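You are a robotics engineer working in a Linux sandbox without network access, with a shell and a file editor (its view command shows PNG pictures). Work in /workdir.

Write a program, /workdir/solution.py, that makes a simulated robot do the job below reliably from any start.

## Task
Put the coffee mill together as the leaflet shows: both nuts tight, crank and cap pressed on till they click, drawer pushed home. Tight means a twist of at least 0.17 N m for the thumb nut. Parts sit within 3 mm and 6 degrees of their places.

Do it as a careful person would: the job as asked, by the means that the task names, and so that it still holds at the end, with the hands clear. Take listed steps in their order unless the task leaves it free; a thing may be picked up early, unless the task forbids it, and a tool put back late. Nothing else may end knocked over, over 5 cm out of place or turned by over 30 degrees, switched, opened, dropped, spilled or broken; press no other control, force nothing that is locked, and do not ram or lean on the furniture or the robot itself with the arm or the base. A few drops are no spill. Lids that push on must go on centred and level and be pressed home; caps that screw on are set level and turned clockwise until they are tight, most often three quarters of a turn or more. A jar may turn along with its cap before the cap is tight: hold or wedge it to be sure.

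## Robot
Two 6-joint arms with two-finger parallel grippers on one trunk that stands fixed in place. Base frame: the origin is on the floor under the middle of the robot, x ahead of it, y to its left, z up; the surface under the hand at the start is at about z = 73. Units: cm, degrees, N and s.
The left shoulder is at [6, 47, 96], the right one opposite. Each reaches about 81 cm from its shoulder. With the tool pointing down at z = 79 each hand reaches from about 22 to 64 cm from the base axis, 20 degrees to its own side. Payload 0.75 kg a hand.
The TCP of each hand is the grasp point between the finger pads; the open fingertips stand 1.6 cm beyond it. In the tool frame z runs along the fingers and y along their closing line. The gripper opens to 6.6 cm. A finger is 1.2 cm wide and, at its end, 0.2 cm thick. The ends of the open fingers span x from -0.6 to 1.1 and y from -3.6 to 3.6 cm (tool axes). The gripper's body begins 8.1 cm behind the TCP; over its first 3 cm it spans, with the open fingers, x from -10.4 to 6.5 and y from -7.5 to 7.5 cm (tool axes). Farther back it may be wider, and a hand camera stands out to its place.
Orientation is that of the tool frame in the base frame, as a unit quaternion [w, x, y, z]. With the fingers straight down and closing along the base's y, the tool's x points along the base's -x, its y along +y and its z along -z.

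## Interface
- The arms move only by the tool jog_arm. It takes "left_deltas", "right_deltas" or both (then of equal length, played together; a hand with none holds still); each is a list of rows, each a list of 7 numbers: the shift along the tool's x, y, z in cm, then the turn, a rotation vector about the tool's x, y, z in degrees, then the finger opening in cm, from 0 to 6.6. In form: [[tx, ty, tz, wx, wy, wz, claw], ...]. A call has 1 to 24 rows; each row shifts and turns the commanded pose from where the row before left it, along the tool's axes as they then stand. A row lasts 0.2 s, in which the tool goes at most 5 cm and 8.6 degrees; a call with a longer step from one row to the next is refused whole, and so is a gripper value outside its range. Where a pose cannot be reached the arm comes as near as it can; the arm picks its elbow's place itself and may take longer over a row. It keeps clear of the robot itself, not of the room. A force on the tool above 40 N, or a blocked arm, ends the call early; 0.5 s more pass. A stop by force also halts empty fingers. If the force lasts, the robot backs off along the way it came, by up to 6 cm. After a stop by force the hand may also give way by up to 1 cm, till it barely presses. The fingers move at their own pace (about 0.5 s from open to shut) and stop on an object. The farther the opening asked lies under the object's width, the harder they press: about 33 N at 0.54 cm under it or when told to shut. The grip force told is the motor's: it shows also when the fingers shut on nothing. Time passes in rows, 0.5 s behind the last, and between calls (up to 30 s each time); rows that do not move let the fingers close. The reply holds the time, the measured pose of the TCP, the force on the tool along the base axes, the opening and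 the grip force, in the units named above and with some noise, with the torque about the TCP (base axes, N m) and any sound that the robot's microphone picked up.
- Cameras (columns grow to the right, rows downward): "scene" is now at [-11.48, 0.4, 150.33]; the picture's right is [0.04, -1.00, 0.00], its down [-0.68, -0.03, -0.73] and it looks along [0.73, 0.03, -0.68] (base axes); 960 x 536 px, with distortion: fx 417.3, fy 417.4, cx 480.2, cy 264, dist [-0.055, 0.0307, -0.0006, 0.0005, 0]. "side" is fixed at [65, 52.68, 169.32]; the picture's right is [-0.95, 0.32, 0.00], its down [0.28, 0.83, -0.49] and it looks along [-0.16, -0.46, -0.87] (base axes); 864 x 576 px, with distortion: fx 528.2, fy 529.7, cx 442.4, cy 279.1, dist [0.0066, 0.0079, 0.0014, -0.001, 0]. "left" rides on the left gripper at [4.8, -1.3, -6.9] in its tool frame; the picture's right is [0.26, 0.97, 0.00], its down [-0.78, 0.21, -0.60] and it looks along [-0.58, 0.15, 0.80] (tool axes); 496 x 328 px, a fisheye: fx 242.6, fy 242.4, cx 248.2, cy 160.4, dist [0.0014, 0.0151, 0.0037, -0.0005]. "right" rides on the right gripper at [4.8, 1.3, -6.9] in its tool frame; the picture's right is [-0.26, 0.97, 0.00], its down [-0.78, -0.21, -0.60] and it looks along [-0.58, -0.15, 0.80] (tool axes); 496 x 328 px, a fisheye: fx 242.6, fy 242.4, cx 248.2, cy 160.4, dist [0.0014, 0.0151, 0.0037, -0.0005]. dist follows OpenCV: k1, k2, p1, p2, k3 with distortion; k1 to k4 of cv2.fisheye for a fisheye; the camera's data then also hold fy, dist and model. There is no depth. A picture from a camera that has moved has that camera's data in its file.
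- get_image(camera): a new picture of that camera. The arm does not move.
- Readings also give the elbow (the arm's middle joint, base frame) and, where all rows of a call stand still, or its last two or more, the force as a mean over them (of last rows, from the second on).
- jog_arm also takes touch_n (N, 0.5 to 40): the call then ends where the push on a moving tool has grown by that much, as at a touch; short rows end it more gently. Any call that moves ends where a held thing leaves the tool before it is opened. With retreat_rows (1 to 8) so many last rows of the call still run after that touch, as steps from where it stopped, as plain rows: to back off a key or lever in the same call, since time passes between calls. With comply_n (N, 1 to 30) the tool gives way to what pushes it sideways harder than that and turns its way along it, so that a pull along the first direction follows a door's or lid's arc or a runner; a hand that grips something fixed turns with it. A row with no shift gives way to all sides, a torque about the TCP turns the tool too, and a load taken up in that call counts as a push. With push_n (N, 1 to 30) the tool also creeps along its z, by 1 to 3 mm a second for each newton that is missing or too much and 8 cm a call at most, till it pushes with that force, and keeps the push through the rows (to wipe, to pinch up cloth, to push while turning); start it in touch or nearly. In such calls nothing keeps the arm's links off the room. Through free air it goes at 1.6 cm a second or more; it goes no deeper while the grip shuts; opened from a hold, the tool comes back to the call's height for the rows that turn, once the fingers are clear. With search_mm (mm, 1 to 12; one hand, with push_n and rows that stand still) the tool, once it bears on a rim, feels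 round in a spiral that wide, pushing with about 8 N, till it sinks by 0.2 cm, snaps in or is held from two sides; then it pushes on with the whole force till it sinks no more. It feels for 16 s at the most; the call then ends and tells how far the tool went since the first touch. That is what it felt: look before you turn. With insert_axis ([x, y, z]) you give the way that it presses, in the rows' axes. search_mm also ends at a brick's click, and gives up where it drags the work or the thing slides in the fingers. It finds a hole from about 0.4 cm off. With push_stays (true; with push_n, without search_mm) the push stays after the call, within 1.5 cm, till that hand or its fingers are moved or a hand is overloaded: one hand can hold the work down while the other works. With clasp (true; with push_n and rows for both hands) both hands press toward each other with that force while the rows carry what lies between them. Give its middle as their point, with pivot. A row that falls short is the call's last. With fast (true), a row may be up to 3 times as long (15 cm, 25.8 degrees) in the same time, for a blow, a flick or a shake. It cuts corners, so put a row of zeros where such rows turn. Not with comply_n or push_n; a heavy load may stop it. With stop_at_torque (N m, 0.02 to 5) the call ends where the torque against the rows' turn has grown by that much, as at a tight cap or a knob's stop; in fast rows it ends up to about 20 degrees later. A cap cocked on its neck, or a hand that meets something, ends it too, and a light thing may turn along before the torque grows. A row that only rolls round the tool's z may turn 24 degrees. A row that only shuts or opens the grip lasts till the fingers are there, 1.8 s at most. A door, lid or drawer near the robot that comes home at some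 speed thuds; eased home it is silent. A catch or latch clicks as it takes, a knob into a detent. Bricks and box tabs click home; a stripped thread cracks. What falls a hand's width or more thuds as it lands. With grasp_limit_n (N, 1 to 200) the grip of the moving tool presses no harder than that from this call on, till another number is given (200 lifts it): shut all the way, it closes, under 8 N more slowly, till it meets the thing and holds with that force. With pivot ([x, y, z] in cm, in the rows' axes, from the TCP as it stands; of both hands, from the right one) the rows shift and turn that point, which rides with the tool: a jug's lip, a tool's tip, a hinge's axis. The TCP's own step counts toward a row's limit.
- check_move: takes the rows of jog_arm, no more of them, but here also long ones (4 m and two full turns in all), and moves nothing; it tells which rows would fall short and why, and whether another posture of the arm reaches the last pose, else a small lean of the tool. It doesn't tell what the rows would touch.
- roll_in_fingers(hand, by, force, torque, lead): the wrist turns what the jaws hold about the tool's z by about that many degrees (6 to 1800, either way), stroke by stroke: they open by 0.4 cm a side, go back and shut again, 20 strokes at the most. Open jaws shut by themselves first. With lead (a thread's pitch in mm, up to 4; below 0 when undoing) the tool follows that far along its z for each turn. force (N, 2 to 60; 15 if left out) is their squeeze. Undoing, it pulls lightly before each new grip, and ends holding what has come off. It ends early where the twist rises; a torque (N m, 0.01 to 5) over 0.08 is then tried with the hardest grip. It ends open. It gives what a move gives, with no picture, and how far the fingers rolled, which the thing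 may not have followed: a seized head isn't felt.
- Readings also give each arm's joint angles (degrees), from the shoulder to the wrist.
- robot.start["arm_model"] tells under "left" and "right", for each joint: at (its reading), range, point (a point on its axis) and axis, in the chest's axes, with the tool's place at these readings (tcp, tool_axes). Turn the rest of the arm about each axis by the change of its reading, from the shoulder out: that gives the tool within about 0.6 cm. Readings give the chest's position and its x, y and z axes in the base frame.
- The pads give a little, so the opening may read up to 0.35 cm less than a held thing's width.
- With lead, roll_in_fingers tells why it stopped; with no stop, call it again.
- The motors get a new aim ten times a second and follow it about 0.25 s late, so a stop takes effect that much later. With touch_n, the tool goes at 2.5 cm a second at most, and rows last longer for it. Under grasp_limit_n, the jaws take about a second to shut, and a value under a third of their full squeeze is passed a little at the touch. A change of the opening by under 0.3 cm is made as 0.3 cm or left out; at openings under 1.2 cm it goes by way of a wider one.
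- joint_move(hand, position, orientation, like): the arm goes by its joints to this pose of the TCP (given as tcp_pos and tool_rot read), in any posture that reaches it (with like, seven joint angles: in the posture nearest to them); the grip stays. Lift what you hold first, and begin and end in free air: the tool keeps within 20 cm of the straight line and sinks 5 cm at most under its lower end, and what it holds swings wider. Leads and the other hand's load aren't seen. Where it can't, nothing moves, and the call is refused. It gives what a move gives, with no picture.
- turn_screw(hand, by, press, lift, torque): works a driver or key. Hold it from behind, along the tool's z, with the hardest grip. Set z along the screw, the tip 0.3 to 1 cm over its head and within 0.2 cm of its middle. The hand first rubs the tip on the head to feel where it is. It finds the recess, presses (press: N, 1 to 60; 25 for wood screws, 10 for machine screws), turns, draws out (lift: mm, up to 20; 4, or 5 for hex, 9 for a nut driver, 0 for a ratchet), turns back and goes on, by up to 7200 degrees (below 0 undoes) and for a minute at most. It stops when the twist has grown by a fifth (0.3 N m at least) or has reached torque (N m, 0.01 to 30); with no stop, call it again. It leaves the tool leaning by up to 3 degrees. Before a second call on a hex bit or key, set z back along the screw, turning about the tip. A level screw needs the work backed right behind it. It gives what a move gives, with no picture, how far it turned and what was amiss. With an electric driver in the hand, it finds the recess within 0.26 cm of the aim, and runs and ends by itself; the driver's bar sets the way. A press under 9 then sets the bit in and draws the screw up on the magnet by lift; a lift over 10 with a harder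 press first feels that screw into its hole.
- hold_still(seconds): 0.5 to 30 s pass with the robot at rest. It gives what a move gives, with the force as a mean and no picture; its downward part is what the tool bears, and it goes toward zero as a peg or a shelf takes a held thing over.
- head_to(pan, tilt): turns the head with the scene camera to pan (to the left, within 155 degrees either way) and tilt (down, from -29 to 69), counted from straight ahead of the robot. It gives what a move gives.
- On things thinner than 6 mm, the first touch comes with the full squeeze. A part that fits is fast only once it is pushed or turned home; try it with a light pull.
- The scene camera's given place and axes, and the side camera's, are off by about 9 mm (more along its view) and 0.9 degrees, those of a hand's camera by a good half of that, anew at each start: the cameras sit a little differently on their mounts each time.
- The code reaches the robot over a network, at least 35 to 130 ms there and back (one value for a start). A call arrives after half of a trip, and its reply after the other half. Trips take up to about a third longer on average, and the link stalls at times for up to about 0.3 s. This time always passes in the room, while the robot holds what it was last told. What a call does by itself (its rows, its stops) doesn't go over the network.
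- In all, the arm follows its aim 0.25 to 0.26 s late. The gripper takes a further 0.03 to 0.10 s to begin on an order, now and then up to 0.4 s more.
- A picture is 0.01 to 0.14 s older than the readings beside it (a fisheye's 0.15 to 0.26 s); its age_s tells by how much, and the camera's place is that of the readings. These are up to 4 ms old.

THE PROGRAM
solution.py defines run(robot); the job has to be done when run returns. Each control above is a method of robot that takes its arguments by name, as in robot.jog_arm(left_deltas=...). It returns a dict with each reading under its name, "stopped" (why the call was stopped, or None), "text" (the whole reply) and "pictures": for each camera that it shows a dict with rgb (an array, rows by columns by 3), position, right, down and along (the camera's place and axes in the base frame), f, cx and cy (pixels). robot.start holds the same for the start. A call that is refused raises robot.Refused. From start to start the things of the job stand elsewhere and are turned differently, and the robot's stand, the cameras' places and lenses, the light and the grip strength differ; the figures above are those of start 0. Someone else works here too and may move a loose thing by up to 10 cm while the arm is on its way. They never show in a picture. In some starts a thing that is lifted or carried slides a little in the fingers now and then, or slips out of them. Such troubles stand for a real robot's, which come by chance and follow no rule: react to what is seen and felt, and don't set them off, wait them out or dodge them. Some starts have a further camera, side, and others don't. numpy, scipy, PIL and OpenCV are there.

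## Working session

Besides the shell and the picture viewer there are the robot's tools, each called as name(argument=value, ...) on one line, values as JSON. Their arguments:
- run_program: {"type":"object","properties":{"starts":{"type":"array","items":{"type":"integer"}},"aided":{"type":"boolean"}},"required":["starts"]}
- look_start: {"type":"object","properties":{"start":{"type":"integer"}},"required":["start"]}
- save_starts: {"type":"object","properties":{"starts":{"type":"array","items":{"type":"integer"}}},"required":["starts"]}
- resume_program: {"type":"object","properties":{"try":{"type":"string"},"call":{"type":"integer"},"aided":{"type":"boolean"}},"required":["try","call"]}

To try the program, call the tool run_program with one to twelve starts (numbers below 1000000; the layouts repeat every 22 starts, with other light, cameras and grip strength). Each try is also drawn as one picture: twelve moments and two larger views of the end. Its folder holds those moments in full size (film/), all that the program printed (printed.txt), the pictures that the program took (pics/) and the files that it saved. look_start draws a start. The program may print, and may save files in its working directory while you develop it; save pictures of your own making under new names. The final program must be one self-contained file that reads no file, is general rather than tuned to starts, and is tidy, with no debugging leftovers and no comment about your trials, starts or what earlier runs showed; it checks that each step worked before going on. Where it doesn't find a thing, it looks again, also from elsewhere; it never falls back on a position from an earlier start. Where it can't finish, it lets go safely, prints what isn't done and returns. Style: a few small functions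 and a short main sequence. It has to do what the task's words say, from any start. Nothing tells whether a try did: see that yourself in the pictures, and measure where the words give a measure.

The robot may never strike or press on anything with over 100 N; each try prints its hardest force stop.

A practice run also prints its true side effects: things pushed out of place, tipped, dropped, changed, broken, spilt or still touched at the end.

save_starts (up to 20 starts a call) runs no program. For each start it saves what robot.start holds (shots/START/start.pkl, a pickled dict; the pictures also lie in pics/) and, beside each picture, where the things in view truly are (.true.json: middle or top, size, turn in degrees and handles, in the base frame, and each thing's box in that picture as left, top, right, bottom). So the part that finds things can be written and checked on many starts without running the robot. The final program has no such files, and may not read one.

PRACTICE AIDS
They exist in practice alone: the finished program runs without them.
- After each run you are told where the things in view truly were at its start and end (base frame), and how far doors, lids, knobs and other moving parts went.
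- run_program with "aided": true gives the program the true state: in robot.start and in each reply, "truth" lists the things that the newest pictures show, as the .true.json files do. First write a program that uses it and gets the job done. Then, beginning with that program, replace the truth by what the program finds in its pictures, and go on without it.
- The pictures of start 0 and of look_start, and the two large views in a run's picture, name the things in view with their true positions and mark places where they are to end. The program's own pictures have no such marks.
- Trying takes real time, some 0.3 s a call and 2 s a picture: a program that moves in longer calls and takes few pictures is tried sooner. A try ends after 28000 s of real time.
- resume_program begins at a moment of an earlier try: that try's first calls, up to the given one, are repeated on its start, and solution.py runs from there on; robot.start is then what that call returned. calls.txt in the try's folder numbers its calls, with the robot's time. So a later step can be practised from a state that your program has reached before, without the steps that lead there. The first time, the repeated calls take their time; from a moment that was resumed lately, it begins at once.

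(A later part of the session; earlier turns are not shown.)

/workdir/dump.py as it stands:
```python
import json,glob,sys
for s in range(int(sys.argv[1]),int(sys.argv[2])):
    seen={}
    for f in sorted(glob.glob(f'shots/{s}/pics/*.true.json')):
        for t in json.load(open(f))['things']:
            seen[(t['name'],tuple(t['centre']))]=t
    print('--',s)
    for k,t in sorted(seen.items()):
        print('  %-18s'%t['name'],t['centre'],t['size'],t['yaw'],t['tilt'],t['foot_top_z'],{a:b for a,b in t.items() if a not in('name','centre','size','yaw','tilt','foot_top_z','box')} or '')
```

```bash
cd /workdir; python3 dump.py 12 24 | grep -v board; ls shots/*/pics/*side.png | wc -l
```

```text
-- 12
  bean hopper        [50.8, -18.2, 77.2] [14.6, 5.7, 5.4] -1.0 0 [74.5, 79.9] 
  burr ring          [50.0, 22.0, 75.3] [4.1, 4.1, 1.6] -90.0 0 [74.5, 76.1] 
  burr spindle       [55.3, 21.0, 79.5] [2.6, 2.6, 10.0] 111.0 0 [74.5, 84.5] 
  grounds drawer     [40.1, 17.2, 76.1] [6.6, 11.3, 3.9] -158.0 17 [72.8, 79.5] 
  hopper lid         [66.8, -14.7, 75.4] [5.6, 5.6, 1.7] 157.0 0 [74.5, 76.2] 
  mill box           [55.5, 0.5, 79.1] [12.8, 12.8, 9.3] -90.0 0 [74.5, 83.8] 
  mill crank         [53.6, 29.4, 75.6] [9.4, 2.4, 3.3] -121.0 85 [74.3, 77.0] 
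  setting collar     [42.3, -28.6, 75.1] [3.1, 3.1, 1.2] -3.0 0 [74.5, 75.7] 
  spindle cap        [42.4, -11.9, 75.4] [1.8, 1.8, 1.8] -7.0 0 [74.5, 76.3] 
  thumb nut          [43.5, 3.7, 75.3] [2.4, 2.4, 1.6] -90.0 0 [74.5, 76.1] 
  thumb nut          [62.1, -21.8, 75.3] [2.4, 2.4, 1.6] 125.0 0 [74.5, 76.1] 
-- 13
  bean hopper        [64.0, -35.2, 77.2] [14.6, 5.7, 5.4] -144.0 0 [74.5, 79.9] 
  burr ring          [50.0, 17.0, 75.3] [4.1, 4.1, 1.6] -90.0 0 [74.5, 76.1] 
  burr spindle       [62.4, 28.6, 79.5] [2.6, 2.6, 10.0] -67.0 0 [74.5, 84.5] 
  grounds drawer     [50.1, -19.1, 76.4] [6.6, 11.3, 3.9] 49.0 0 [74.5, 78.4] 
  hopper lid         [51.2, -31.7, 75.4] [5.6, 5.6, 1.7] -178.0 0 [74.5, 76.2] 
  mill box           [55.5, -4.5, 79.1] [12.8, 12.8, 9.3] -90.0 0 [74.5, 83.8] 
  mill crank         [62.9, 14.6, 75.6] [9.4, 2.4, 3.3] 92.0 85 [74.3, 77.0] 
  setting collar     [40.7, -7.9, 74.5] [3.1, 3.1, 1.2] -140.0 46 [72.6, 76.5] 
  spindle cap        [64.8, -6.9, 75.4] [1.8, 1.8, 1.8] -26.0 0 [74.5, 76.3] 
  thumb nut          [42.1, -1.9, 75.3] [2.4, 2.4, 1.6] 48.0 0 [74.5, 76.1] 
  thumb nut          [47.8, -40.6, 74.0] [2.4, 2.4, 1.6] -111.0 41 [72.5, 75.6] 
-- 14
  bean hopper        [60.8, -12.4, 77.2] [14.6, 5.7, 5.4] -8.0 0 [74.5, 79.9] 
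  burr ring          [45.1, 6.2, 75.3] [4.1, 4.1, 1.6] -93.0 0 [74.5, 76.1] 
  burr spindle       [60.8, 33.2, 79.5] [2.6, 2.6, 10.0] 7.0 0 [74.5, 84.5] 
  grounds drawer     [40.2, 23.4, 76.1] [6.6, 11.3, 3.9] -15.0 18 [72.8, 79.4] 
  hopper lid         [53.7, -35.6, 74.9] [5.6, 5.6, 1.7] 113.0 28 [72.4, 77.3] 
  mill box           [55.5, 0.5, 79.1] [12.8, 12.8, 9.3] -90.0 0 [74.5, 83.8] 
  mill crank         [52.6, 29.3, 75.6] [9.4, 2.4, 3.3] -64.0 85 [74.3, 77.0] 
  setting collar     [60.6, -28.1, 75.1] [3.1, 3.1, 1.2] -136.0 0 [74.5, 75.7] 
  spindle cap        [46.8, -11.1, 75.4] [1.8, 1.8, 1.8] 76.0 0 [74.5, 76.3] 
  thumb nut          [42.9, -5.9, 75.3] [2.4, 2.4, 1.6] 49.0 0 [74.5, 76.1] 
  thumb nut          [65.5, -34.1, 75.3] [2.4, 2.4, 1.6] 91.0 0 [74.5, 76.1] 
-- 15
  bean hopper        [56.5, -17.5, 77.2] [14.6, 5.7, 5.4] -165.0 0 [74.5, 79.9] 
  burr ring          [46.3, 21.2, 75.3] [4.1, 4.1, 1.6] 64.0 0 [74.5, 76.1] 
  burr spindle       [56.4, 32.2, 78.0] [2.6, 2.6, 10.0] -81.0 0 [73.0, 83.0] 
  grounds drawer     [51.4, 8.4, 76.4] [6.6, 11.3, 3.9] -90.0 0 [74.5, 78.4] 
  hopper lid         [68.5, -28.5, 74.9] [5.6, 5.6, 1.7] 110.0 30 [72.3, 77.5] 
  mill box           [55.5, -4.5, 79.1] [12.8, 12.8, 9.3] -90.0 0 [74.5, 83.8] 
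  mill crank         [61.1, 23.7, 75.6] [9.4, 2.4, 3.3] 115.0 85 [74.3, 77.0] 
  setting collar     [63.1, -35.1, 75.1] [3.1, 3.1, 1.2] -2.0 0 [74.5, 75.7] 
  spindle cap        [49.4, -26.2, 75.4] [1.8, 1.8, 1.8] -177.0 0 [74.5, 76.3] 
  thumb nut          [44.3, -1.7, 75.3] [2.4, 2.4, 1.6] -43.0 0 [74.5, 76.1] 
  thumb nut          [70.8, -19.3, 73.8] [2.4, 2.4, 1.6] 119.0 180 [73.0, 74.6] 
-- 16
  bean hopper        [53.8, -10.9, 77.2] [14.6, 5.7, 5.4] -1.0 0 [74.5, 79.9] 
  burr ring          [42.8, 4.1, 75.3] [4.1, 4.1, 1.6] -105.0 0 [74.5, 76.1] 
  burr spindle       [59.9, 25.1, 79.5] [2.6, 2.6, 10.0] 52.0 0 [74.5, 84.5] 
  grounds drawer     [46.5, 20.0, 76.4] [6.6, 11.3, 3.9] -28.0 0 [74.5, 78.4] 
  hopper lid         [50.2, -24.9, 75.4] [5.6, 5.6, 1.7] 94.0 0 [74.5, 76.2] 
  mill box           [55.5, 0.5, 79.1] [12.8, 12.8, 9.3] -90.0 0 [74.5, 83.8] 
  mill crank         [54.4, 30.7, 75.6] [9.4, 2.4, 3.3] -28.0 85 [74.3, 77.0] 
  setting collar     [60.6, -21.6, 75.1] [3.1, 3.1, 1.2] 48.0 0 [74.5, 75.7] 
  spindle cap        [56.7, -34.4, 75.4] [1.8, 1.8, 1.8] 116.0 0 [74.5, 76.3] 
  thumb nut          [40.3, -3.5, 74.0] [2.4, 2.4, 1.6] -45.0 38 [72.3, 75.7] 
  thumb nut          [42.8, -16.8, 75.3] [2.4, 2.4, 1.6] -169.0 0 [74.5, 76.1] 
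-- 17
  bean hopper        [43.3, -13.4, 77.2] [14.6, 5.7, 5.4] -1.0 0 [74.5, 79.9] 
  burr ring          [44.2, 30.4, 75.3] [4.1, 4.1, 1.6] -161.0 0 [74.5, 76.1] 
  burr spindle       [62.9, 21.1, 79.5] [2.6, 2.6, 10.0] -159.0 0 [74.5, 84.5] 
  grounds drawer     [46.6, 17.5, 76.4] [6.6, 11.3, 3.9] -108.0 0 [74.5, 78.4] 
  hopper lid         [67.1, -11.8, 75.4] [5.6, 5.6, 1.7] 75.0 0 [74.5, 76.2] 
  mill box           [55.5, 0.5, 79.1] [12.8, 12.8, 9.3] -90.0 0 [74.5, 83.8] 
  mill crank         [58.3, 30.1, 75.6] [9.4, 2.4, 3.3] -67.0 85 [74.3, 77.0] 
  setting collar     [56.4, -32.1, 75.1] [3.1, 3.1, 1.2] -72.0 0 [74.5, 75.7] 
  spindle cap        [43.4, -32.9, 75.4] [1.8, 1.8, 1.8] 90.0 0 [74.5, 76.3] 
  thumb nut          [45.8, -2.9, 75.3] [2.4, 2.4, 1.6] -101.0 0 [74.5, 76.1] 
  thumb nut          [45.8, 7.6, 75.3] [2.4, 2.4, 1.6] 8.0 0 [74.5, 76.1] 
-- 18
  bean hopper        [54.5, -14.5, 77.2] [14.6, 5.7, 5.4] 0.0 0 [74.5, 79.9] 
  burr ring          [49.8, 24.3, 75.3] [4.1, 4.1, 1.6] 72.0 0 [74.5, 76.1] 
  burr spindle       [63.9, 9.8, 79.5] [2.6, 2.6, 10.0] -162.0 0 [74.5, 84.5] 
  grounds drawer     [51.3, 13.4, 76.4] [6.6, 11.3, 3.9] -90.0 0 [74.5, 78.4] 
  hopper lid         [59.8, -25.0, 75.4] [5.6, 5.6, 1.7] 72.0 0 [74.5, 76.2] 
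  mill box           [55.5, 0.5, 79.1] [12.8, 12.8, 9.3] -90.0 0 [74.5, 83.8] 
  mill crank         [57.9, 39.6, 74.1] [9.4, 2.4, 3.3] 62.0 85 [72.8, 75.5] 
  setting collar     [41.6, -22.6, 75.1] [3.1, 3.1, 1.2] 44.0 0 [74.5, 75.7] 
  spindle cap        [66.6, -30.0, 75.4] [1.8, 1.8, 1.8] 74.0 0 [74.5, 76.3] 
  thumb nut          [42.6, 0.2, 75.3] [2.4, 2.4, 1.6] -81.0 0 [74.5, 76.1] 
  thumb nut          [44.3, -11.0, 75.3] [2.4, 2.4, 1.6] -87.0 0 [74.5, 76.1] 
-- 19
  bean hopper        [54.5, -14.5, 77.2] [14.6, 5.7, 5.4] 0.0 0 [74.5, 79.9] 
  burr ring          [47.0, 35.0, 75.3] [4.1, 4.1, 1.6] -28.0 0 [74.5, 76.1] 
  burr spindle       [65.1, 10.6, 79.5] [2.6, 2.6, 10.0] -49.0 0 [74.5, 84.5] 
  grounds drawer     [46.8, 24.3, 76.4] [6.6, 11.3, 3.9] 67.0 0 [74.5, 78.4] 
  hopper lid         [61.1, -34.3, 75.4] [5.6, 5.6, 1.7] -123.0 0 [74.5, 76.2] 
  mill box           [55.5, 0.5, 79.1] [12.8, 12.8, 9.3] -90.0 0 [74.5, 83.8] 
  mill crank         [54.5, 37.1, 74.9] [9.4, 2.4, 3.3] -71.0 86 [72.6, 77.2] 
  setting collar     [41.9, -17.3, 75.1] [3.1, 3.1, 1.2] -93.0 0 [74.5, 75.7] 
  spindle cap        [63.1, -8.6, 75.4] [1.8, 1.8, 1.8] 65.0 0 [74.5, 76.3] 
  thumb nut          [45.9, -3.2, 75.3] [2.4, 2.4, 1.6] -175.0 0 [74.5, 76.1] 
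  thumb nut          [69.2, -17.7, 74.2] [2.4, 2.4, 1.6] -91.0 90 [72.6, 75.9] 
-- 20
  bean hopper        [56.6, -25.6, 77.2] [14.6, 5.7, 5.4] 64.0 0 [74.5, 79.9] 
  burr ring          [45.9, 11.3, 75.3] [4.1, 4.1, 1.6] 80.0 0 [74.5, 76.1] 
  burr spindle       [58.1, 27.9, 78.0] [2.6, 2.6, 10.0] -123.0 0 [73.0, 83.0] 
  grounds drawer     [42.2, 1.4, 76.4] [6.6, 11.3, 3.9] 1.0 0 [74.5, 78.4] 
  hopper lid         [50.8, -42.2, 75.4] [5.6, 5.6, 1.7] 152.0 0 [74.5, 76.2] 
  mill box           [55.5, -9.5, 79.1] [12.8, 12.8, 9.3] -90.0 0 [74.5, 83.8] 
  mill crank         [57.6, 18.4, 75.6] [9.4, 2.4, 3.3] -155.0 85 [74.3, 77.0] 
  setting collar     [44.5, -30.0, 75.1] [3.1, 3.1, 1.2] -120.0 0 [74.5, 75.7] 
  spindle cap        [65.2, -18.8, 75.4] [1.8, 1.8, 1.8] 18.0 0 [74.5, 76.3] 
  thumb nut          [42.9, -15.6, 75.3] [2.4, 2.4, 1.6] 44.0 0 [74.5, 76.1] 
  thumb nut          [67.2, -33.8, 75.3] [2.4, 2.4, 1.6] -131.0 0 [74.5, 76.1] 
-- 21
  bean hopper        [54.5, -24.5, 77.2] [14.6, 5.7, 5.4] 0.0 0 [74.5, 79.9] 
  burr ring          [45.3, -3.9, 75.3] [4.1, 4.1, 1.6] 11.0 0 [74.5, 76.1] 
  burr spindle       [60.3, 21.9, 79.5] [2.6, 2.6, 10.0] -28.0 0 [74.5, 84.5] 
  grounds drawer     [44.5, 19.4, 76.4] [6.6, 11.3, 3.9] -16.0 0 [74.5, 78.4] 
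  hopper lid         [40.6, -21.4, 74.9] [5.6, 5.6, 1.7] 135.0 31 [72.2, 77.7] 
  mill box           [55.5, -9.5, 79.1] [12.8, 12.8, 9.3] -90.0 0 [74.5, 83.8] 
  mill crank         [55.3, 27.8, 74.1] [9.4, 2.4, 3.3] 177.0 85 [72.8, 75.5] 
  setting collar     [68.4, -32.9, 74.5] [3.1, 3.1, 1.2] 142.0 42 [72.6, 76.3] 
  spindle cap        [42.8, -13.6, 75.4] [1.8, 1.8, 1.8] 38.0 0 [74.5, 76.3] 
  thumb nut          [54.6, -31.3, 75.3] [2.4, 2.4, 1.6] 165.0 0 [74.5, 76.1] 
  thumb nut          [65.8, -43.1, 75.3] [2.4, 2.4, 1.6] 44.0 0 [74.5, 76.1] 
-- 22
  bean hopper        [59.3, -12.5, 77.2] [14.6, 5.7, 5.4] -173.0 0 [74.5, 79.9] 
  burr ring          [40.7, -2.2, 74.9] [4.1, 4.1, 1.6] 144.0 38 [72.5, 77.2] 
  burr spindle       [65.2, 10.2, 79.5] [2.6, 2.6, 10.0] -70.0 0 [74.5, 84.5] 
  grounds drawer     [44.7, 13.8, 76.4] [6.6, 11.3, 3.9] -93.0 0 [74.5, 78.4] 
  hopper lid         [41.8, -26.8, 75.4] [5.6, 5.6, 1.7] -149.0 0 [74.5, 76.2] 
  mill box           [55.5, 0.5, 79.1] [12.8, 12.8, 9.3] -90.0 0 [74.5, 83.8] 
  mill crank         [58.4, 36.0, 74.8] [9.4, 2.4, 3.3] 25.0 85 [72.6, 77.1] 
  setting collar     [50.7, -37.4, 73.6] [3.1, 3.1, 1.2] -27.0 180 [73.0, 74.2] 
  spindle cap        [63.4, -35.6, 73.9] [1.8, 1.8, 1.8] 179.0 90 [72.6, 75.1] 
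  thumb nut          [48.7, -13.7, 75.3] [2.4, 2.4, 1.6] -56.0 0 [74.5, 76.1] 
  thumb nut          [52.2, -25.7, 75.3] [2.4, 2.4, 1.6] 2.0 0 [74.5, 76.1] 
-- 23
  bean hopper        [54.5, -19.5, 77.2] [14.6, 5.7, 5.4] 0.0 0 [74.5, 79.9] 
  burr ring          [50.8, 29.4, 75.3] [4.1, 4.1, 1.6] 32.0 0 [74.5, 76.1] 
  burr spindle       [62.4, 26.7, 79.5] [2.6, 2.6, 10.0] -98.0 0 [74.5, 84.5] 
  grounds drawer     [39.9, 14.0, 76.0] [6.6, 11.3, 3.9] 177.0 22 [72.8, 79.1] 
  hopper lid         [68.4, -29.0, 74.9] [5.6, 5.6, 1.7] 98.0 32 [72.5, 77.4] 
  mill box           [55.5, -4.5, 79.1] [12.8, 12.8, 9.3] -90.0 0 [74.5, 83.8] 
  mill crank         [56.9, 33.0, 74.9] [9.4, 2.4, 3.3] -75.0 86 [72.6, 77.2] 
  setting collar     [40.6, -19.6, 74.5] [3.1, 3.1, 1.2] 63.0 42 [72.6, 76.4] 
  spindle cap        [42.7, -32.5, 75.4] [1.8, 1.8, 1.8] -120.0 0 [74.5, 76.3] 
  thumb nut          [44.5, -28.2, 75.3] [2.4, 2.4, 1.6] -166.0 0 [74.5, 76.1] 
  thumb nut          [58.6, -38.0, 75.3] [2.4, 2.4, 1.6] 157.0 0 [74.5, 76.1] 
40
```

look_start(start=10)

```text
time_s: 0.0
left_tcp_pos: [38.15, 16.83, 99.06]
left_tool_rot: [-0.006, 0.001, 1.0, 0.005]
left_ft_force: [0.8, 0.2, -0.1]
left_torque: [0.03, 0.01, -0.01]
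left_finger_gap: 6.61
left_finger_force: 0.1
left_joint angles: [43.2, 17.5, 0.0, 79.8, 0.0, 83.7, 43.0]
left_elbow: [16.69, 37.0, 122.8]
right_tcp_pos: [36.03, -21.04, 105.44]
right_tool_rot: [-0.005, -0.003, 1.0, -0.005]
right_ft_force: [-0.2, -0.4, -0.5]
right_torque: [0.0, 0.0, -0.03]
right_finger_gap: 6.61
right_finger_force: 0.1
right_joint angles: [40.8, 7.8, 0.0, 81.2, 0.0, 91.8, 40.5]
right_elbow: [13.59, -40.51, 124.9]
chest position: [-0.01, -0.01, 95.99]
chest axes: [[1.0, 0.0004, 0.0], [-0.0004, 1.0, 0.0], [0.0, 0.0, 1.0]]
head pan, tilt: [10.7, 57.1]
pictures: runs/003_start10/pics/000_scene.png, runs/003_start10/pics/000_right.png, runs/003_start10/pics/000_left.png, runs/003_start10/pics/000_side.png
```

```bash
cd /workdir; cat > mont.py <<'E'
import sys
from PIL import Image
def mont(files,out,cols=2,scale=1,crop=None):
    ims=[Image.open(f).convert('RGB') if isinstance(f,str) else (Image.fromarray(f) if not isinstance(f,Image.Image) else f) for f in files]
    if crop: ims=[i.crop(crop) for i in ims]
    ims=[i.resize((int(i.width*scale),int(i.height*scale)),Image.LANCZOS) for i in ims]
    w=max(i.width for i in ims);h=max(i.height for i in ims)
    rows=(len(ims)+cols-1)//cols
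    M=Image.new('RGB',(w*cols,h*rows))
    for k,i in enumerate(ims): M.paste(i,((k%cols)*w,(k//cols)*h))
    M.save(out)
if __name__=='__main__':
    mont(sys.argv[4:],sys.argv[1],int(sys.argv[2]),float(sys.argv[3]))
E
mkdir -p v; python3 mont.py v/a.png 2 1 shots/{1,2,3,4,5,6}/pics/000_scene.png; python3 mont.py v/b.png 2 1 shots/{1,2,3,4}/pics/000_side.png
```

```text
(no output)
```

View /workdir/v/a.png

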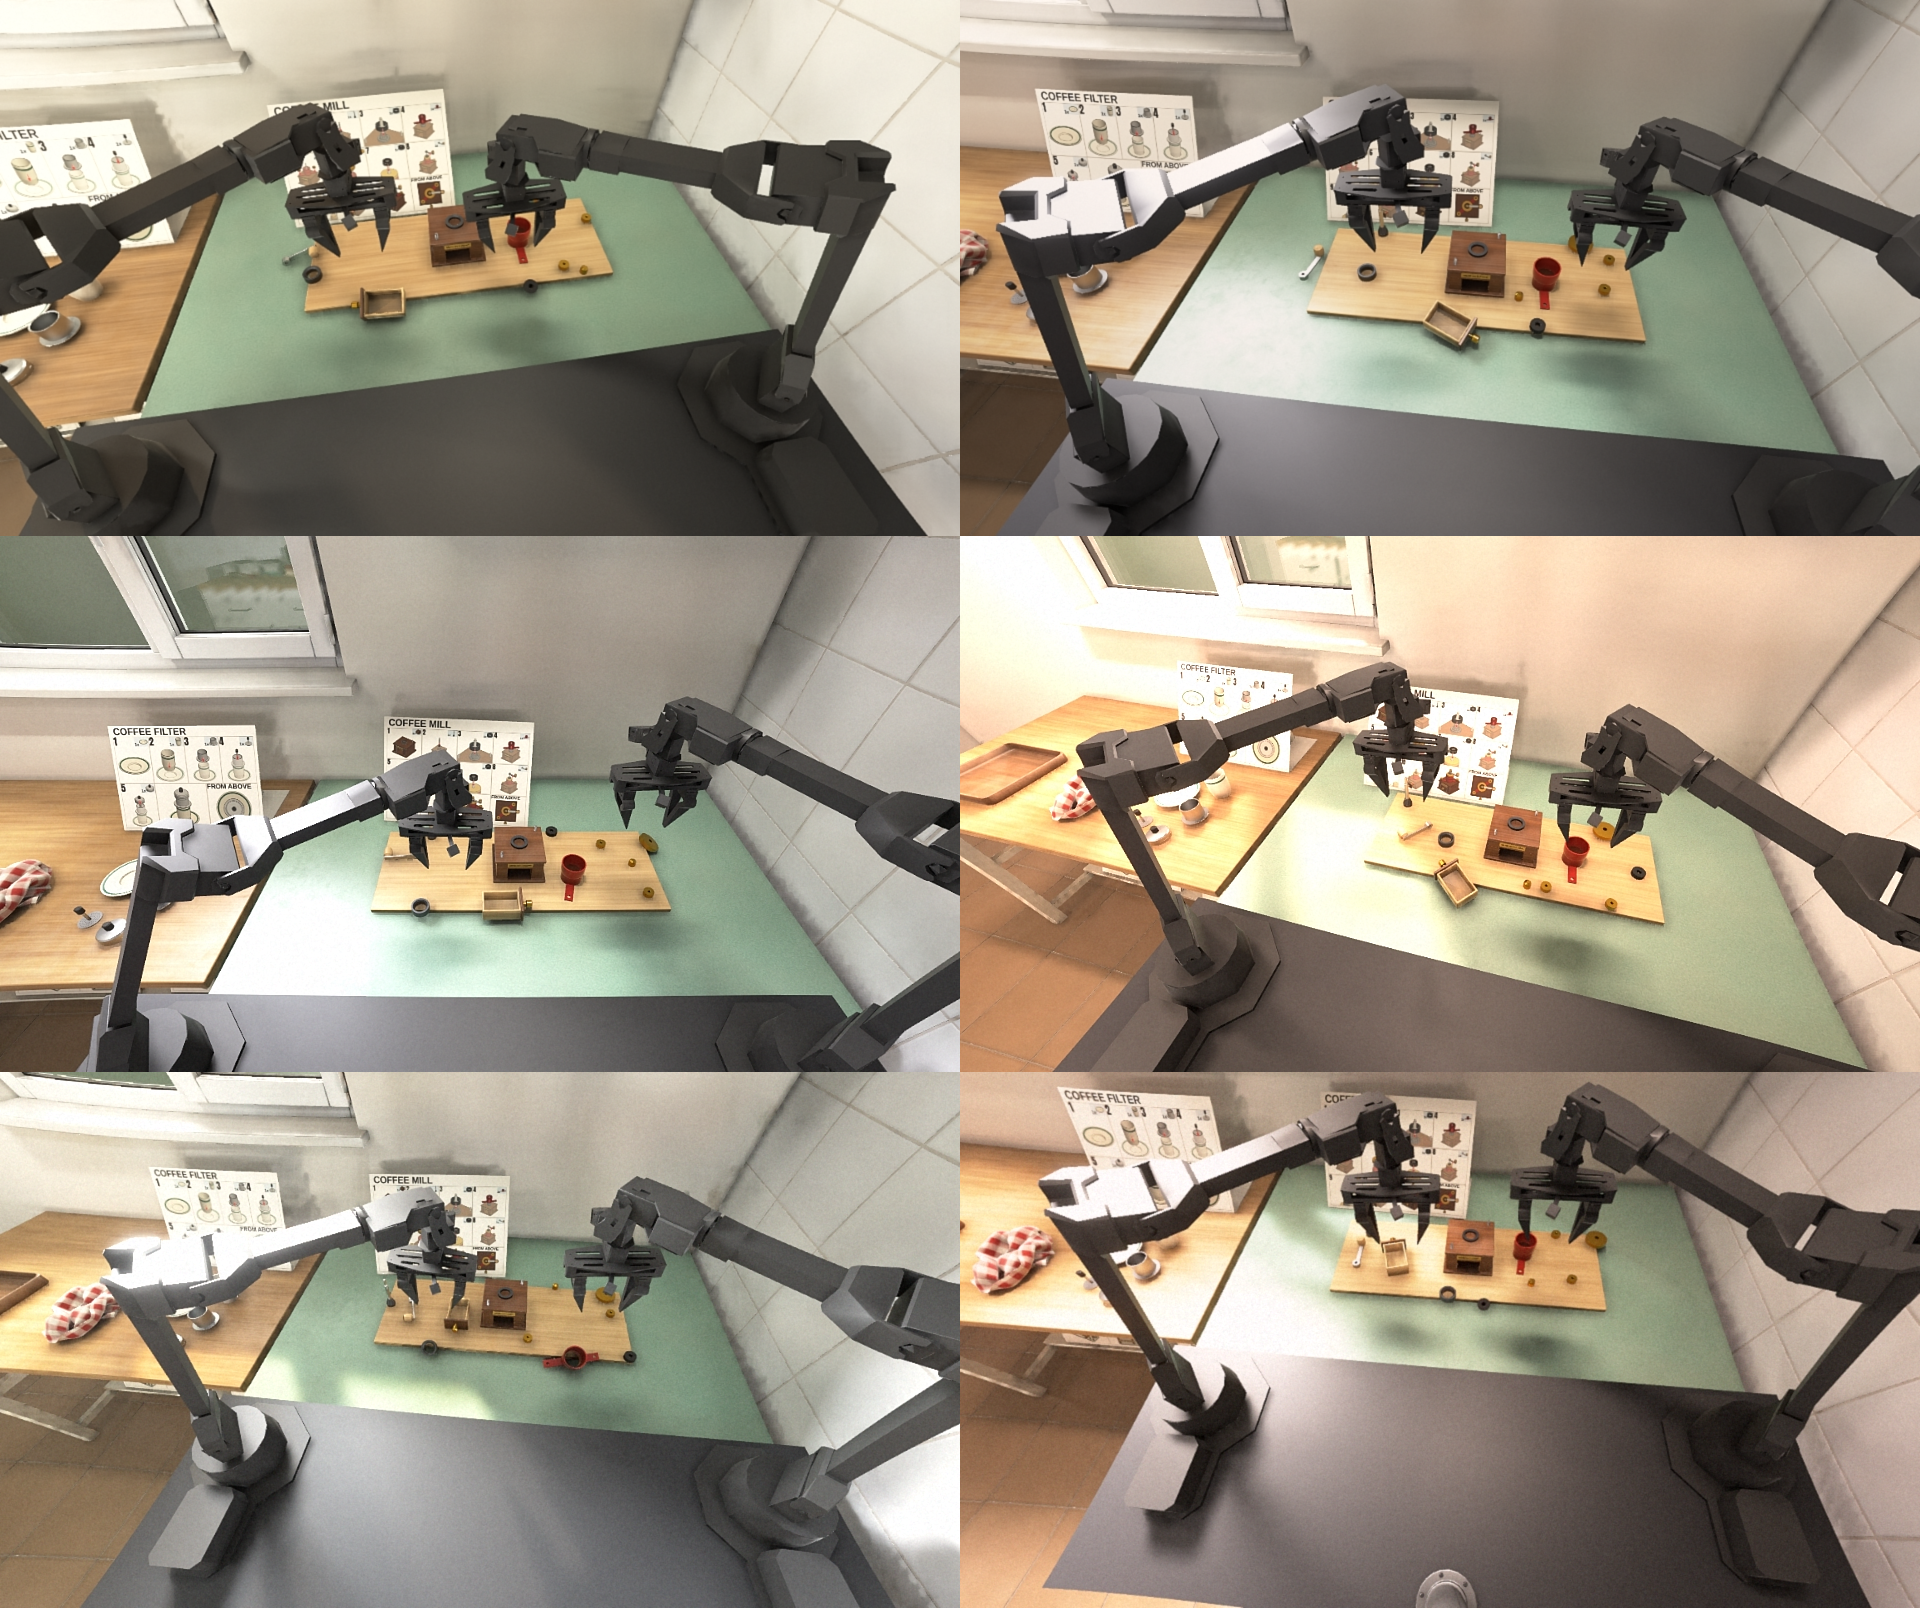

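View /workdir/v/b.png

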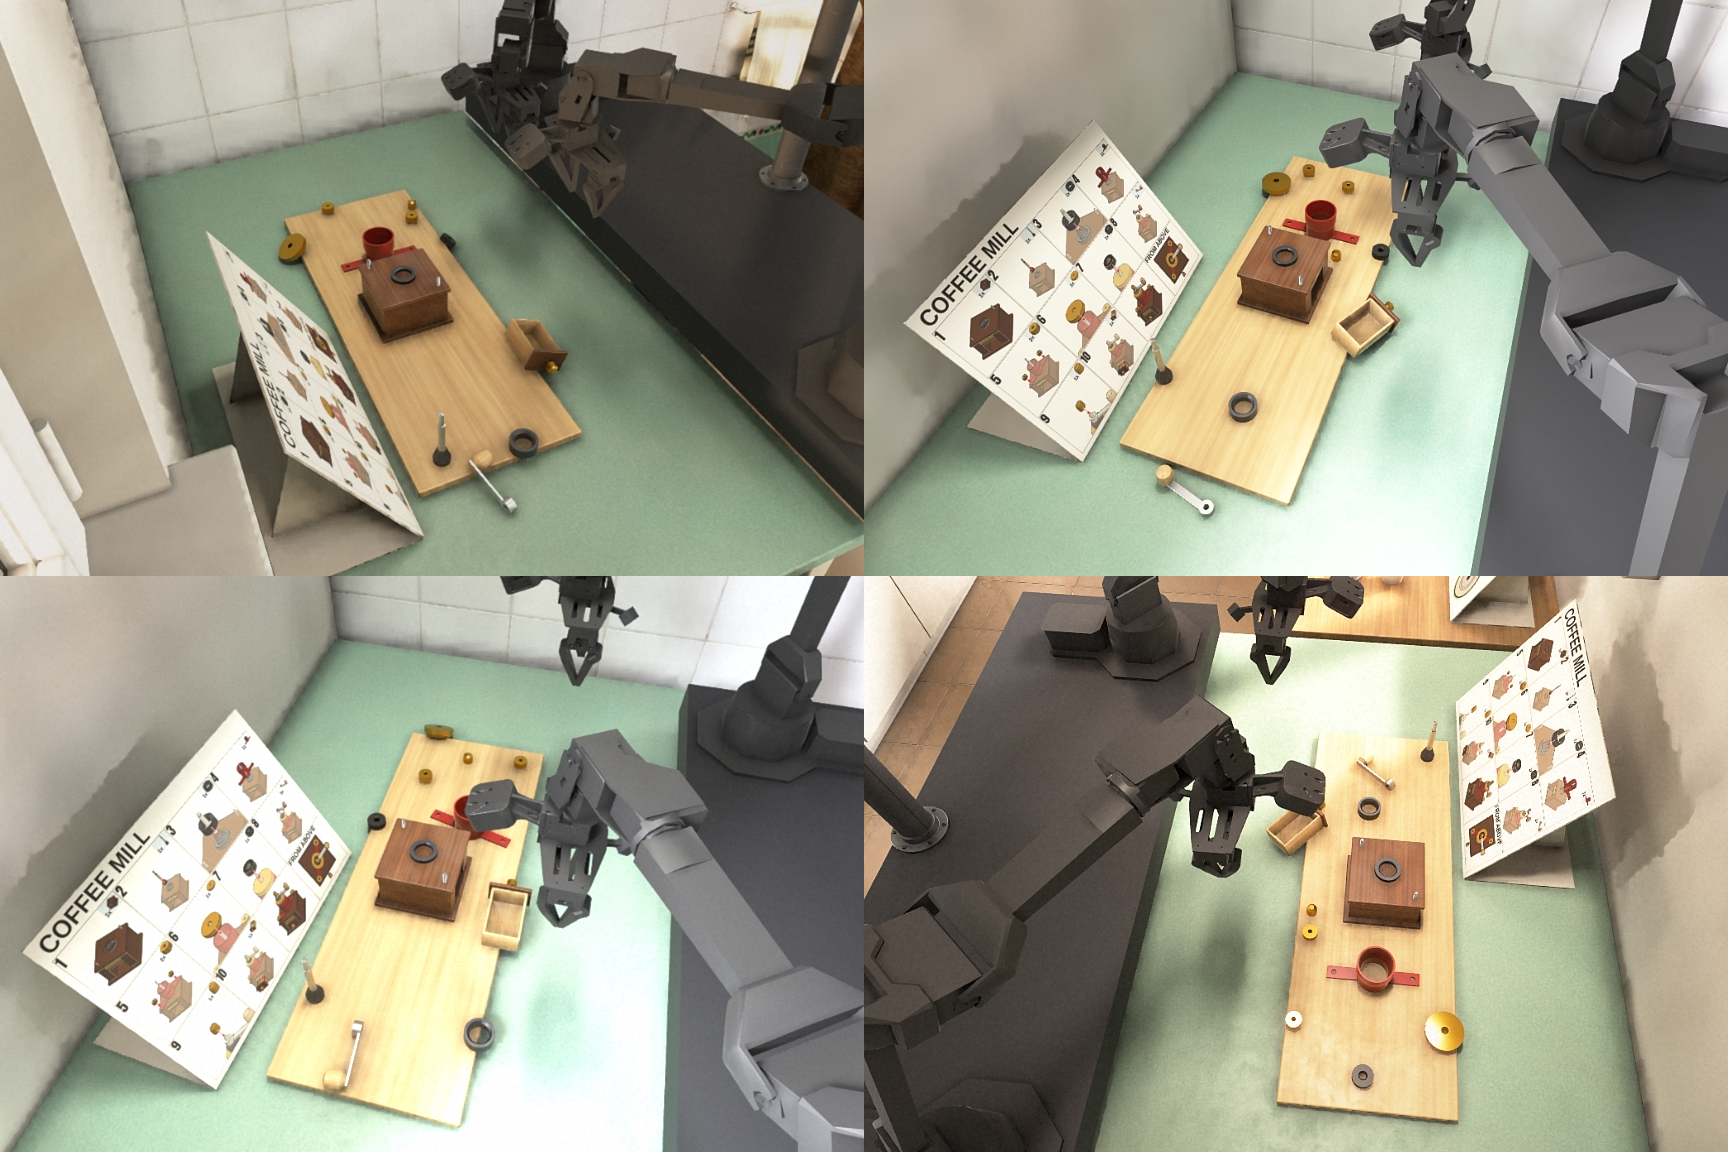

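```bash
cd /workdir; cat > base0.py <<'E'
import numpy as np, os, pickle, time
from scipy.spatial.transform import Rotation as Rot
def quat2R(q): return Rot.from_quat([q[1],q[2],q[3],q[0]]).as_matrix()
def R2quat(R):
    q=Rot.from_matrix(R).as_quat(); return [float(q[3]),float(q[0]),float(q[1]),float(q[2])]
def rv(v): return Rot.from_rotvec(np.radians(v)).as_matrix()
DOWN=np.diag([-1.,1,-1])
def down(yaw=0,pitch=0): return rv([0,0,yaw])@rv([0,-pitch,0])@DOWN
class Arm:
    def __init__(s,robot,side):
        s.r=robot;s.side=side;s.take(robot.start);s.p=s.mp.copy();s.R=s.mR.copy();s.g=6.6
    def take(s,d):
        s.last=d;s.mp=np.array(d[s.side+'_tcp_pos']);s.mR=quat2R(d[s.side+'_tool_rot'])
    def rows(s,p,R,g,step=4,turn=8):
        dp=np.array(p)-s.p;w=Rot.from_matrix(s.R.T@R).as_rotvec(degrees=True)
        n=max(1,int(np.ceil(np.linalg.norm(dp)/step)),int(np.ceil(np.linalg.norm(w)/turn)))
        out=[];Rk=s.R
        for k in range(n):
            out.append([*map(float,Rk.T@dp/n),*map(float,w/n),float(g)]);Rk=Rk@rv(w/n)
        s.p=np.array(p,float);s.R=R
        return out
    def go(s,p=None,R=None,g=None,step=4,turn=8,still=0,**kw):
        p=s.p if p is None else p;R=s.R if R is None else R
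        if g is not None:s.g=g
        rows=s.rows(p,R,s.g,step,turn)+[[0,0,0,0,0,0,s.g]]*still
        for i in range(0,len(rows),24):
            d=s.r.jog_arm(**{s.side+'_deltas':rows[i:i+24]},**kw);s.take(d)
            if d['stopped']: print('STOP',d['stopped']);break
        print(s.side,'cmd',s.p.round(2),'err',(s.mp-s.p).round(2),Rot.from_matrix(s.mR@s.R.T).as_rotvec(degrees=True).round(1),'F',d[s.side+'_ft_force'],'pics',list(d.get('pictures',{})), 't',d['time_s'])
        return d
E
cat base0.py > solution.py; cat >> solution.py <<'E'
def run(robot):
    print(os.getcwd(), os.listdir('.'), dir(robot))
    L=Arm(robot,'left');Rr=Arm(robot,'right')
    d=Rr.go([35,-40,105],down(0))
    print(d['text']); print(d.keys())
    t=time.time()
    for y in (32,19,6):
        for z in (99,91):
            d=L.go([62,y,z],down(0,25))
            d=robot.get_image(camera='left')
    print(d['text']); print(d.keys()); print(time.time()-t)
    L.go([50,20,100],down(0,0))
    L.go([30,45,105],down(0,0))
    d=robot.head_to(pan=0,tilt=45)
    print(d['text'])
    robot.get_image(camera='scene')
    robot.get_image(camera='side')
    print(robot.check_move(left_deltas=[[-50,0,10,0,0,0,6]]))
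E
```

```text
(no output)
```

run_program(starts=[10], aided=true)

```text
start 10: the program ran to its end; ended at 15 s after 19 calls; force stops 0; side effects: none; picture: runs/004_start10/film.png
truly, at the start (base frame, cm): burr spindle middle [58.2, 34.5, 79.5], turned -148.0 degrees; burr ring middle [43.9, 29.2, 75.3], turned -117.0 degrees; bean hopper middle [40.8, -19.5, 77.1], turned -17.0 degrees; hopper lid middle [58.7, -33.6, 75.4], turned -87.0 degrees; setting collar middle [50.2, -36.1, 74.5], turned 87.0 degrees; grounds drawer middle [41.1, 1.8, 76.4], turned 102.0 degrees; thumb nut middle [43.2, -8.8, 75.3], turned -93.0 degrees; thumb nut middle [68.5, -18.9, 74.0], turned -39.0 degrees; mill crank middle [55.5, 21.0, 75.6], turned -102.0 degrees; spindle cap middle [42.4, -27.5, 75.4], turned -179.0 degrees; mill box middle [55.5, 0.5, 79.1], turned -90.0 degrees; coffee mill board middle [54.5, 0.5, 73.7], turned -90.0 degrees; coffee mill leaflet middle [79.6, 19.1, 86.3], turned -92.0 degrees
truly, at the end (base frame, cm): burr spindle middle [58.2, 34.5, 79.5], turned -148.0 degrees; burr ring middle [43.9, 29.2, 75.3], turned -117.0 degrees; bean hopper middle [40.8, -19.5, 77.1], turned -17.0 degrees; hopper lid middle [58.7, -33.6, 75.4], turned -87.0 degrees; setting collar middle [50.2, -36.1, 74.5], turned 87.0 degrees; grounds drawer middle [41.1, 1.8, 76.4], turned 102.0 degrees; thumb nut middle [43.2, -8.8, 75.3], turned -93.0 degrees; thumb nut middle [68.5, -18.9, 74.0], turned -39.0 degrees; mill crank middle [55.5, 21.0, 75.6], turned -102.0 degrees; spindle cap middle [42.4, -27.5, 75.4], turned -179.0 degrees
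105.] err [ 0.15  7.29 -4.86] [-0.9 -0.1  0. ] F [6.9, 2.2, 1.0] pics [] t 13.5
time_s: 14.7
left_tcp_pos: [30.04, 52.31, 100.11]
left_tool_rot: [0.001, 0.0, 1.0, -0.008]
left_ft_force: [7.6, 1.6, 0.0]
left_torque: [0.15, -0.18, 0.01]
left_finger_gap: 6.61
left_finger_force: 0.0
left_joint angles: [-13.2, -20.0, 0.0, 121.8, 0.9, 78.4, -13.4]
left_elbow: [1.4, 45.9, 126.19]
right_tcp_pos: [35.2, -40.03, 104.68]
right_tool_rot: [-0.005, 0.002, 1.0, 0.001]
right_ft_force: [4.5, 1.2, 1.1]
right_torque: [-0.13, 0.1, -0.05]
right_finger_gap: 6.61
right_finger_force: 0.2
right_joint angles: [13.2, -10.7, 0.0, 104.4, 0.3, 86.9, 13.3]
right_elbow: [6.28, -46.91, 126.6]
chest position: [-0.01, -0.01, 95.99]
chest axes: [[1.0, 0.0, 0.0], [0.0, 1.0, 0.0], [0.0, 0.0, 1.0]]
head pan, tilt: [0.0, 44.9]
{'stopped': None, 'text': 'left hand would fall short: row 1 (row 1: the arm is stretched; short by 16.8 cm and 0.0 degrees; no clear posture reaches the last pose from here)', 'left hand would fall short': 'row 1 (row 1: the arm is stretched; short by 16.8 cm and 0.0 degrees; no clear posture reaches the last pose from here)', 'truth': [{'name': 'burr spindle', 'centre': [58.2, 34.5, 79.5], 'size': [2.6, 2.6, 10.0], 'yaw': -148.0, 'tilt': 0, 'foot_top_z': [74.5, 84.5]}, {'name': 'burr ring', 'centre': [43.9, 29.2, 75.3], 'size': [4.1, 4.1, 1.6], 'yaw': -117.0, 'tilt': 0, 'foot_top_z': [74.5, 76.1]}, {'name': 'bean hopper', 'centre': [40.8, -19.5, 77.1], 'size': [14.6, 5.7, 5.4], 'yaw': -17.0, 'tilt': 12, 'foot_top_z': [72.9, 81.3]}, {'name': 'hopper lid', 'centre': [58.7, -33.6, 75.4], 'size': [5.6, 5.6, 1.7], 'yaw': -87.0, 'tilt': 0, 'foot_top_z': [74.5, 76.2]}, {'name': 'setting collar', 'centre': [50.2, -36.1, 74.5], 'size': [3.1, 3.1, 1.2], 'yaw': 87.0, 'tilt': 90, 'foot_top_z': [73.0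, 76.1]}, {'name': 'grounds drawer', 'centre': [41.1, 1.8, 76.4], 'size': [6.6, 11.3, 3.9], 'yaw': 102.0, 'tilt': 14, 'foot_top_z': [73.0, 79.9]}, {'name': 'thumb nut', 'centre': [43.2, -8.8, 75.3], 'size': [2.4, 2.4, 1.6], 'yaw': -93.0, 'tilt': 0, 'foot_top_z': [74.5, 76.1]}, {'name': 'thumb nut', 'centre': [68.5, -18.9, 74.0], 'size': [2.4, 2.4, 1.6], 'yaw': -39.0, 'tilt': 42, 'foot_top_z': [72.3, 75.7]}, {'name': 'mill crank', 'centre': [55.5, 21.0, 75.6], 'size': [9.4, 2.4, 3.3], 'yaw': -102.0, 'tilt': 85, 'foot_top_z': [74.3, 77.0]}, {'name': 'spindle cap', 'centre': [42.4, -27.5, 75.4], 'size': [1.8, 1.8, 1.8], 'yaw': -179.0, 'tilt': 0, 'foot_top_z': [74.5, 76.3]}], 'pictures': {}}
```

```bash
cd /workdir; ls -R runs/004_start10; cat runs/004_start10/printed.txt | cut -c1-600; cat runs/004_start10/calls.txt
```

```text
runs/004_start10:
calls.txt
film
film.png
pics
printed.txt
solution.py

runs/004_start10/film:
00_0s.png
01_0s.png
02_6s.png
03_6s.png
04_6s.png
05_11s.png
06_11s.png
07_15s.png
08_15s.png
09_15s.png
10_15s.png
11_15s.png

runs/004_start10/pics:
000_left.json
000_left.png
000_right.json
000_right.png
000_scene.json
000_scene.png
000_side.json
000_side.png
003_left.json
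003_left.png
005_left.json
005_left.png
008_left.json
008_left.png
010_left.json
010_left.png
012_left.json
012_left.png
014_left.json
014_left.png
019_scene.json
019_scene.png
020_side.json
020_side.png
/workdir/runs/004_start10 ['.link', 'solution.py', 'printed.txt', 'pics'] ['Refused', '__class__', '__delattr__', '__dict__', '__dir__', '__doc__', '__eq__', '__firstlineno__', '__format__', '__ge__', '__getattr__', '__getattribute__', '__getstate__', '__gt__', '__hash__', '__init__', '__init_subclass__', '__le__', '__lt__', '__module__', '__ne__', '__new__', '__reduce__', '__reduce_ex__', '__repr__', '__setattr__', '__sizeof__', '__static_attributes__', '__str__', '__subclasshook__', '__weakref__', '_answer', '_n', 'start']
right cmd [ 35. -40. 105.] err [ 0.36  0.   -0.28] [ 0.   0.6 -0.3] F [7.6, 1.9, 2.3] pics [] t 1.6
time_s: 1.6
left_tcp_pos: [38.14, 16.79, 99.06]
left_tool_rot: [-0.006, 0.001, 1.0, 0.005]
left_ft_force: [-0.3, -0.5, -0.6]
left_torque: [0.06, -0.07, -0.01]
left_finger_gap: 6.61
left_finger_force: 0.0
left_joint angles: [43.2, 17.5, 0.0, 79.8, 0.1, 83.7, 43.0]
left_elbow: [16.69, 37.0, 122.8]
right_tcp_pos: [35.36, -40.0, 104.72]
right_tool_rot: [-0.005, 0.003, 1.0, 0.0]
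right_ft_force: [7.6, 1.9, 2.3]
right_torque: [-0.14, 0.21, 0.01]
right_finger_gap: 6.61
right_finger_force: 0.1
right_joint angles: [13.3, -10.4, 0.0, 104.0, 0.2, 87.0, 13.5]
right_elbow: [6.41, -46.9, 126.6]
right joints allow a turn about the tool's z of: [160.0, -180.0]
chest position: [-0.01, -0.01, 95.99]
chest axes: [[1.0, 0.0, 0.0], [0.0, 1.0, 0.0], [0.0, 0.0, 1.0]]
head pan, tilt: [10.7, 57.1]
dict_keys(['stopped', 'text', 'time_s', 'left_tcp_pos', 'left_tool_rot', 'left_ft_force', 'left_torque', 'left_finger_gap', 'left_finger_force', 'left_joint angles', 'left_elbow', 'right_tcp_pos', 'right_tool_rot', 'right_ft_force', 'right_torque', 'right_finger_gap', 'right_finger_force', 'right_joint angles', 'right_elbow', "right joints allow a turn about the tool's z of", 'chest position', 'chest axes', 'head pan, tilt', 'truth', 'pictures'])
left cmd [62. 32. 99.] err [-0.2   0.16 -0.16] [-0.4  0.9  0.3] F [-12.3, 3.9, -2.0] pics [] t 3.7
left cmd [62. 32. 91.] err [ 0.3  -0.02  0.59] [-0.5  0.   0. ] F [1.6, 0.1, 2.5] pics [] t 4.7
left cmd [62. 19. 99.] err [-0.05 -0.43  0.01] [-0.1  0.5 -0.5] F [-15.7, 9.1, -4.3] pics [] t 6.1
left cmd [62. 19. 91.] err [ 0.21 -0.02 -0.3 ] [ 0.   0.9 -0.2] F [11.7, -6.1, 1.2] pics [] t 7.1
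left cmd [62.  6. 99.] err [-0.14  7.37 -4.24] [-0.2  0.4 -0.3] F [-3.6, 3.9, 0.6] pics [] t 8.2
left cmd [62.  6. 91.] err [ 0.14  7.19 -5.24] [ 0.5  1.2 -0. ] F [13.8, -10.4, 0.0] pics [] t 9.2
taken
dict_keys(['stopped', 'text', 'taken', 'truth', 'pictures'])
4.261636018753052
left cmd [ 50.  20. 100.] err [ 0.14  7.03 -5.31] [-0.1  0.5  0.2] F [11.8, -5.4, -1.2] pics [] t 11.1
left cmd [ 30.  45. 105.] err [ 0.15  7.29 -4.86] [-0.9 -0.1  0. ] F [6.9, 2.2, 1.0] pics [] t 13.5
time_s: 14.7
left_tcp_pos: [30.04, 52.31, 100.11]
left_tool_rot: [0.001, 0.0, 1.0, -0.008]
left_ft_force: [7.6, 1.6, 0.0]
left_torque: [0.15, -0.18, 0.01]
left_finger_gap: 6.61
left_finger_force: 0.0
left_joint angles: [-13.2, -20.0, 0.0, 121.8, 0.9, 78.4, -13.4]
left_elbow: [1.4, 45.9, 126.19]
right_tcp_pos: [35.2, -40.03, 104.68]
right_tool_rot: [-0.005, 0.002, 1.0, 0.001]
right_ft_force: [4.5, 1.2, 1.1]
right_torque: [-0.13, 0.1, -0.05]
right_finger_gap: 6.61
right_finger_force: 0.2
right_joint angles: [13.2, -10.7, 0.0, 104.4, 0.3, 86.9, 13.3]
right_elbow: [6.28, -46.91, 126.6]
chest position: [-0.01, -0.01, 95.99]
chest axes: [[1.0, 0.0, 0.0], [0.0, 1.0, 0.0], [0.0, 0.0, 1.0]]
head pan, tilt: [0.0, 44.9]
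{'stopped': None, 'text': 'left hand would fall short: row 1 (row 1: the arm is stretched; short by 16.8 cm and 0.0 degrees; no clear posture reaches the last pose from here)', 'left hand would fall short': 'row 1 (row 1: the arm is stretched; short by 16.8 cm and 0.0 degrees; no clear posture reaches the last pose from here)', 'truth': [{'name': 'burr spindle', 'centre': [58.2, 34.5, 79.5], 'size': [2.6, 2.6, 10.0], 'yaw': -148.0, 'tilt': 0, 'foot_top_z': [74.5, 84.5]}, {'name': 'burr ring', 'centre': [43.9, 29.2, 75.3], 'size': [4.1, 4.1, 1.6], 'yaw': -117.0, 'tilt': 0, 'foot_top_z': [74.5, 
1 1.6 s jog_arm
2 3.7 s jog_arm
3 3.8 s get_image
4 4.7 s jog_arm
5 4.8 s get_image
6 6.1 s jog_arm
7 6.2 s get_image
8 7.1 s jog_arm
9 7.1 s get_image
10 8.2 s jog_arm
11 8.2 s get_image
12 9.2 s jog_arm
13 9.3 s get_image
14 11.1 s jog_arm
15 13.5 s jog_arm
16 14.7 s head_to
17 14.7 s get_image
18 14.7 s get_image
19 14.8 s check_move
```

```bash
cd /workdir; python3 - <<'E'
from PIL import Image
from mont import mont
ims=[Image.open(f'runs/004_start10/pics/{n:03d}_left.png').rotate(180) for n in (3,5,8,10)]
mont(ims,'v/a.png',2,2)
E
```

```text
(no output)
```

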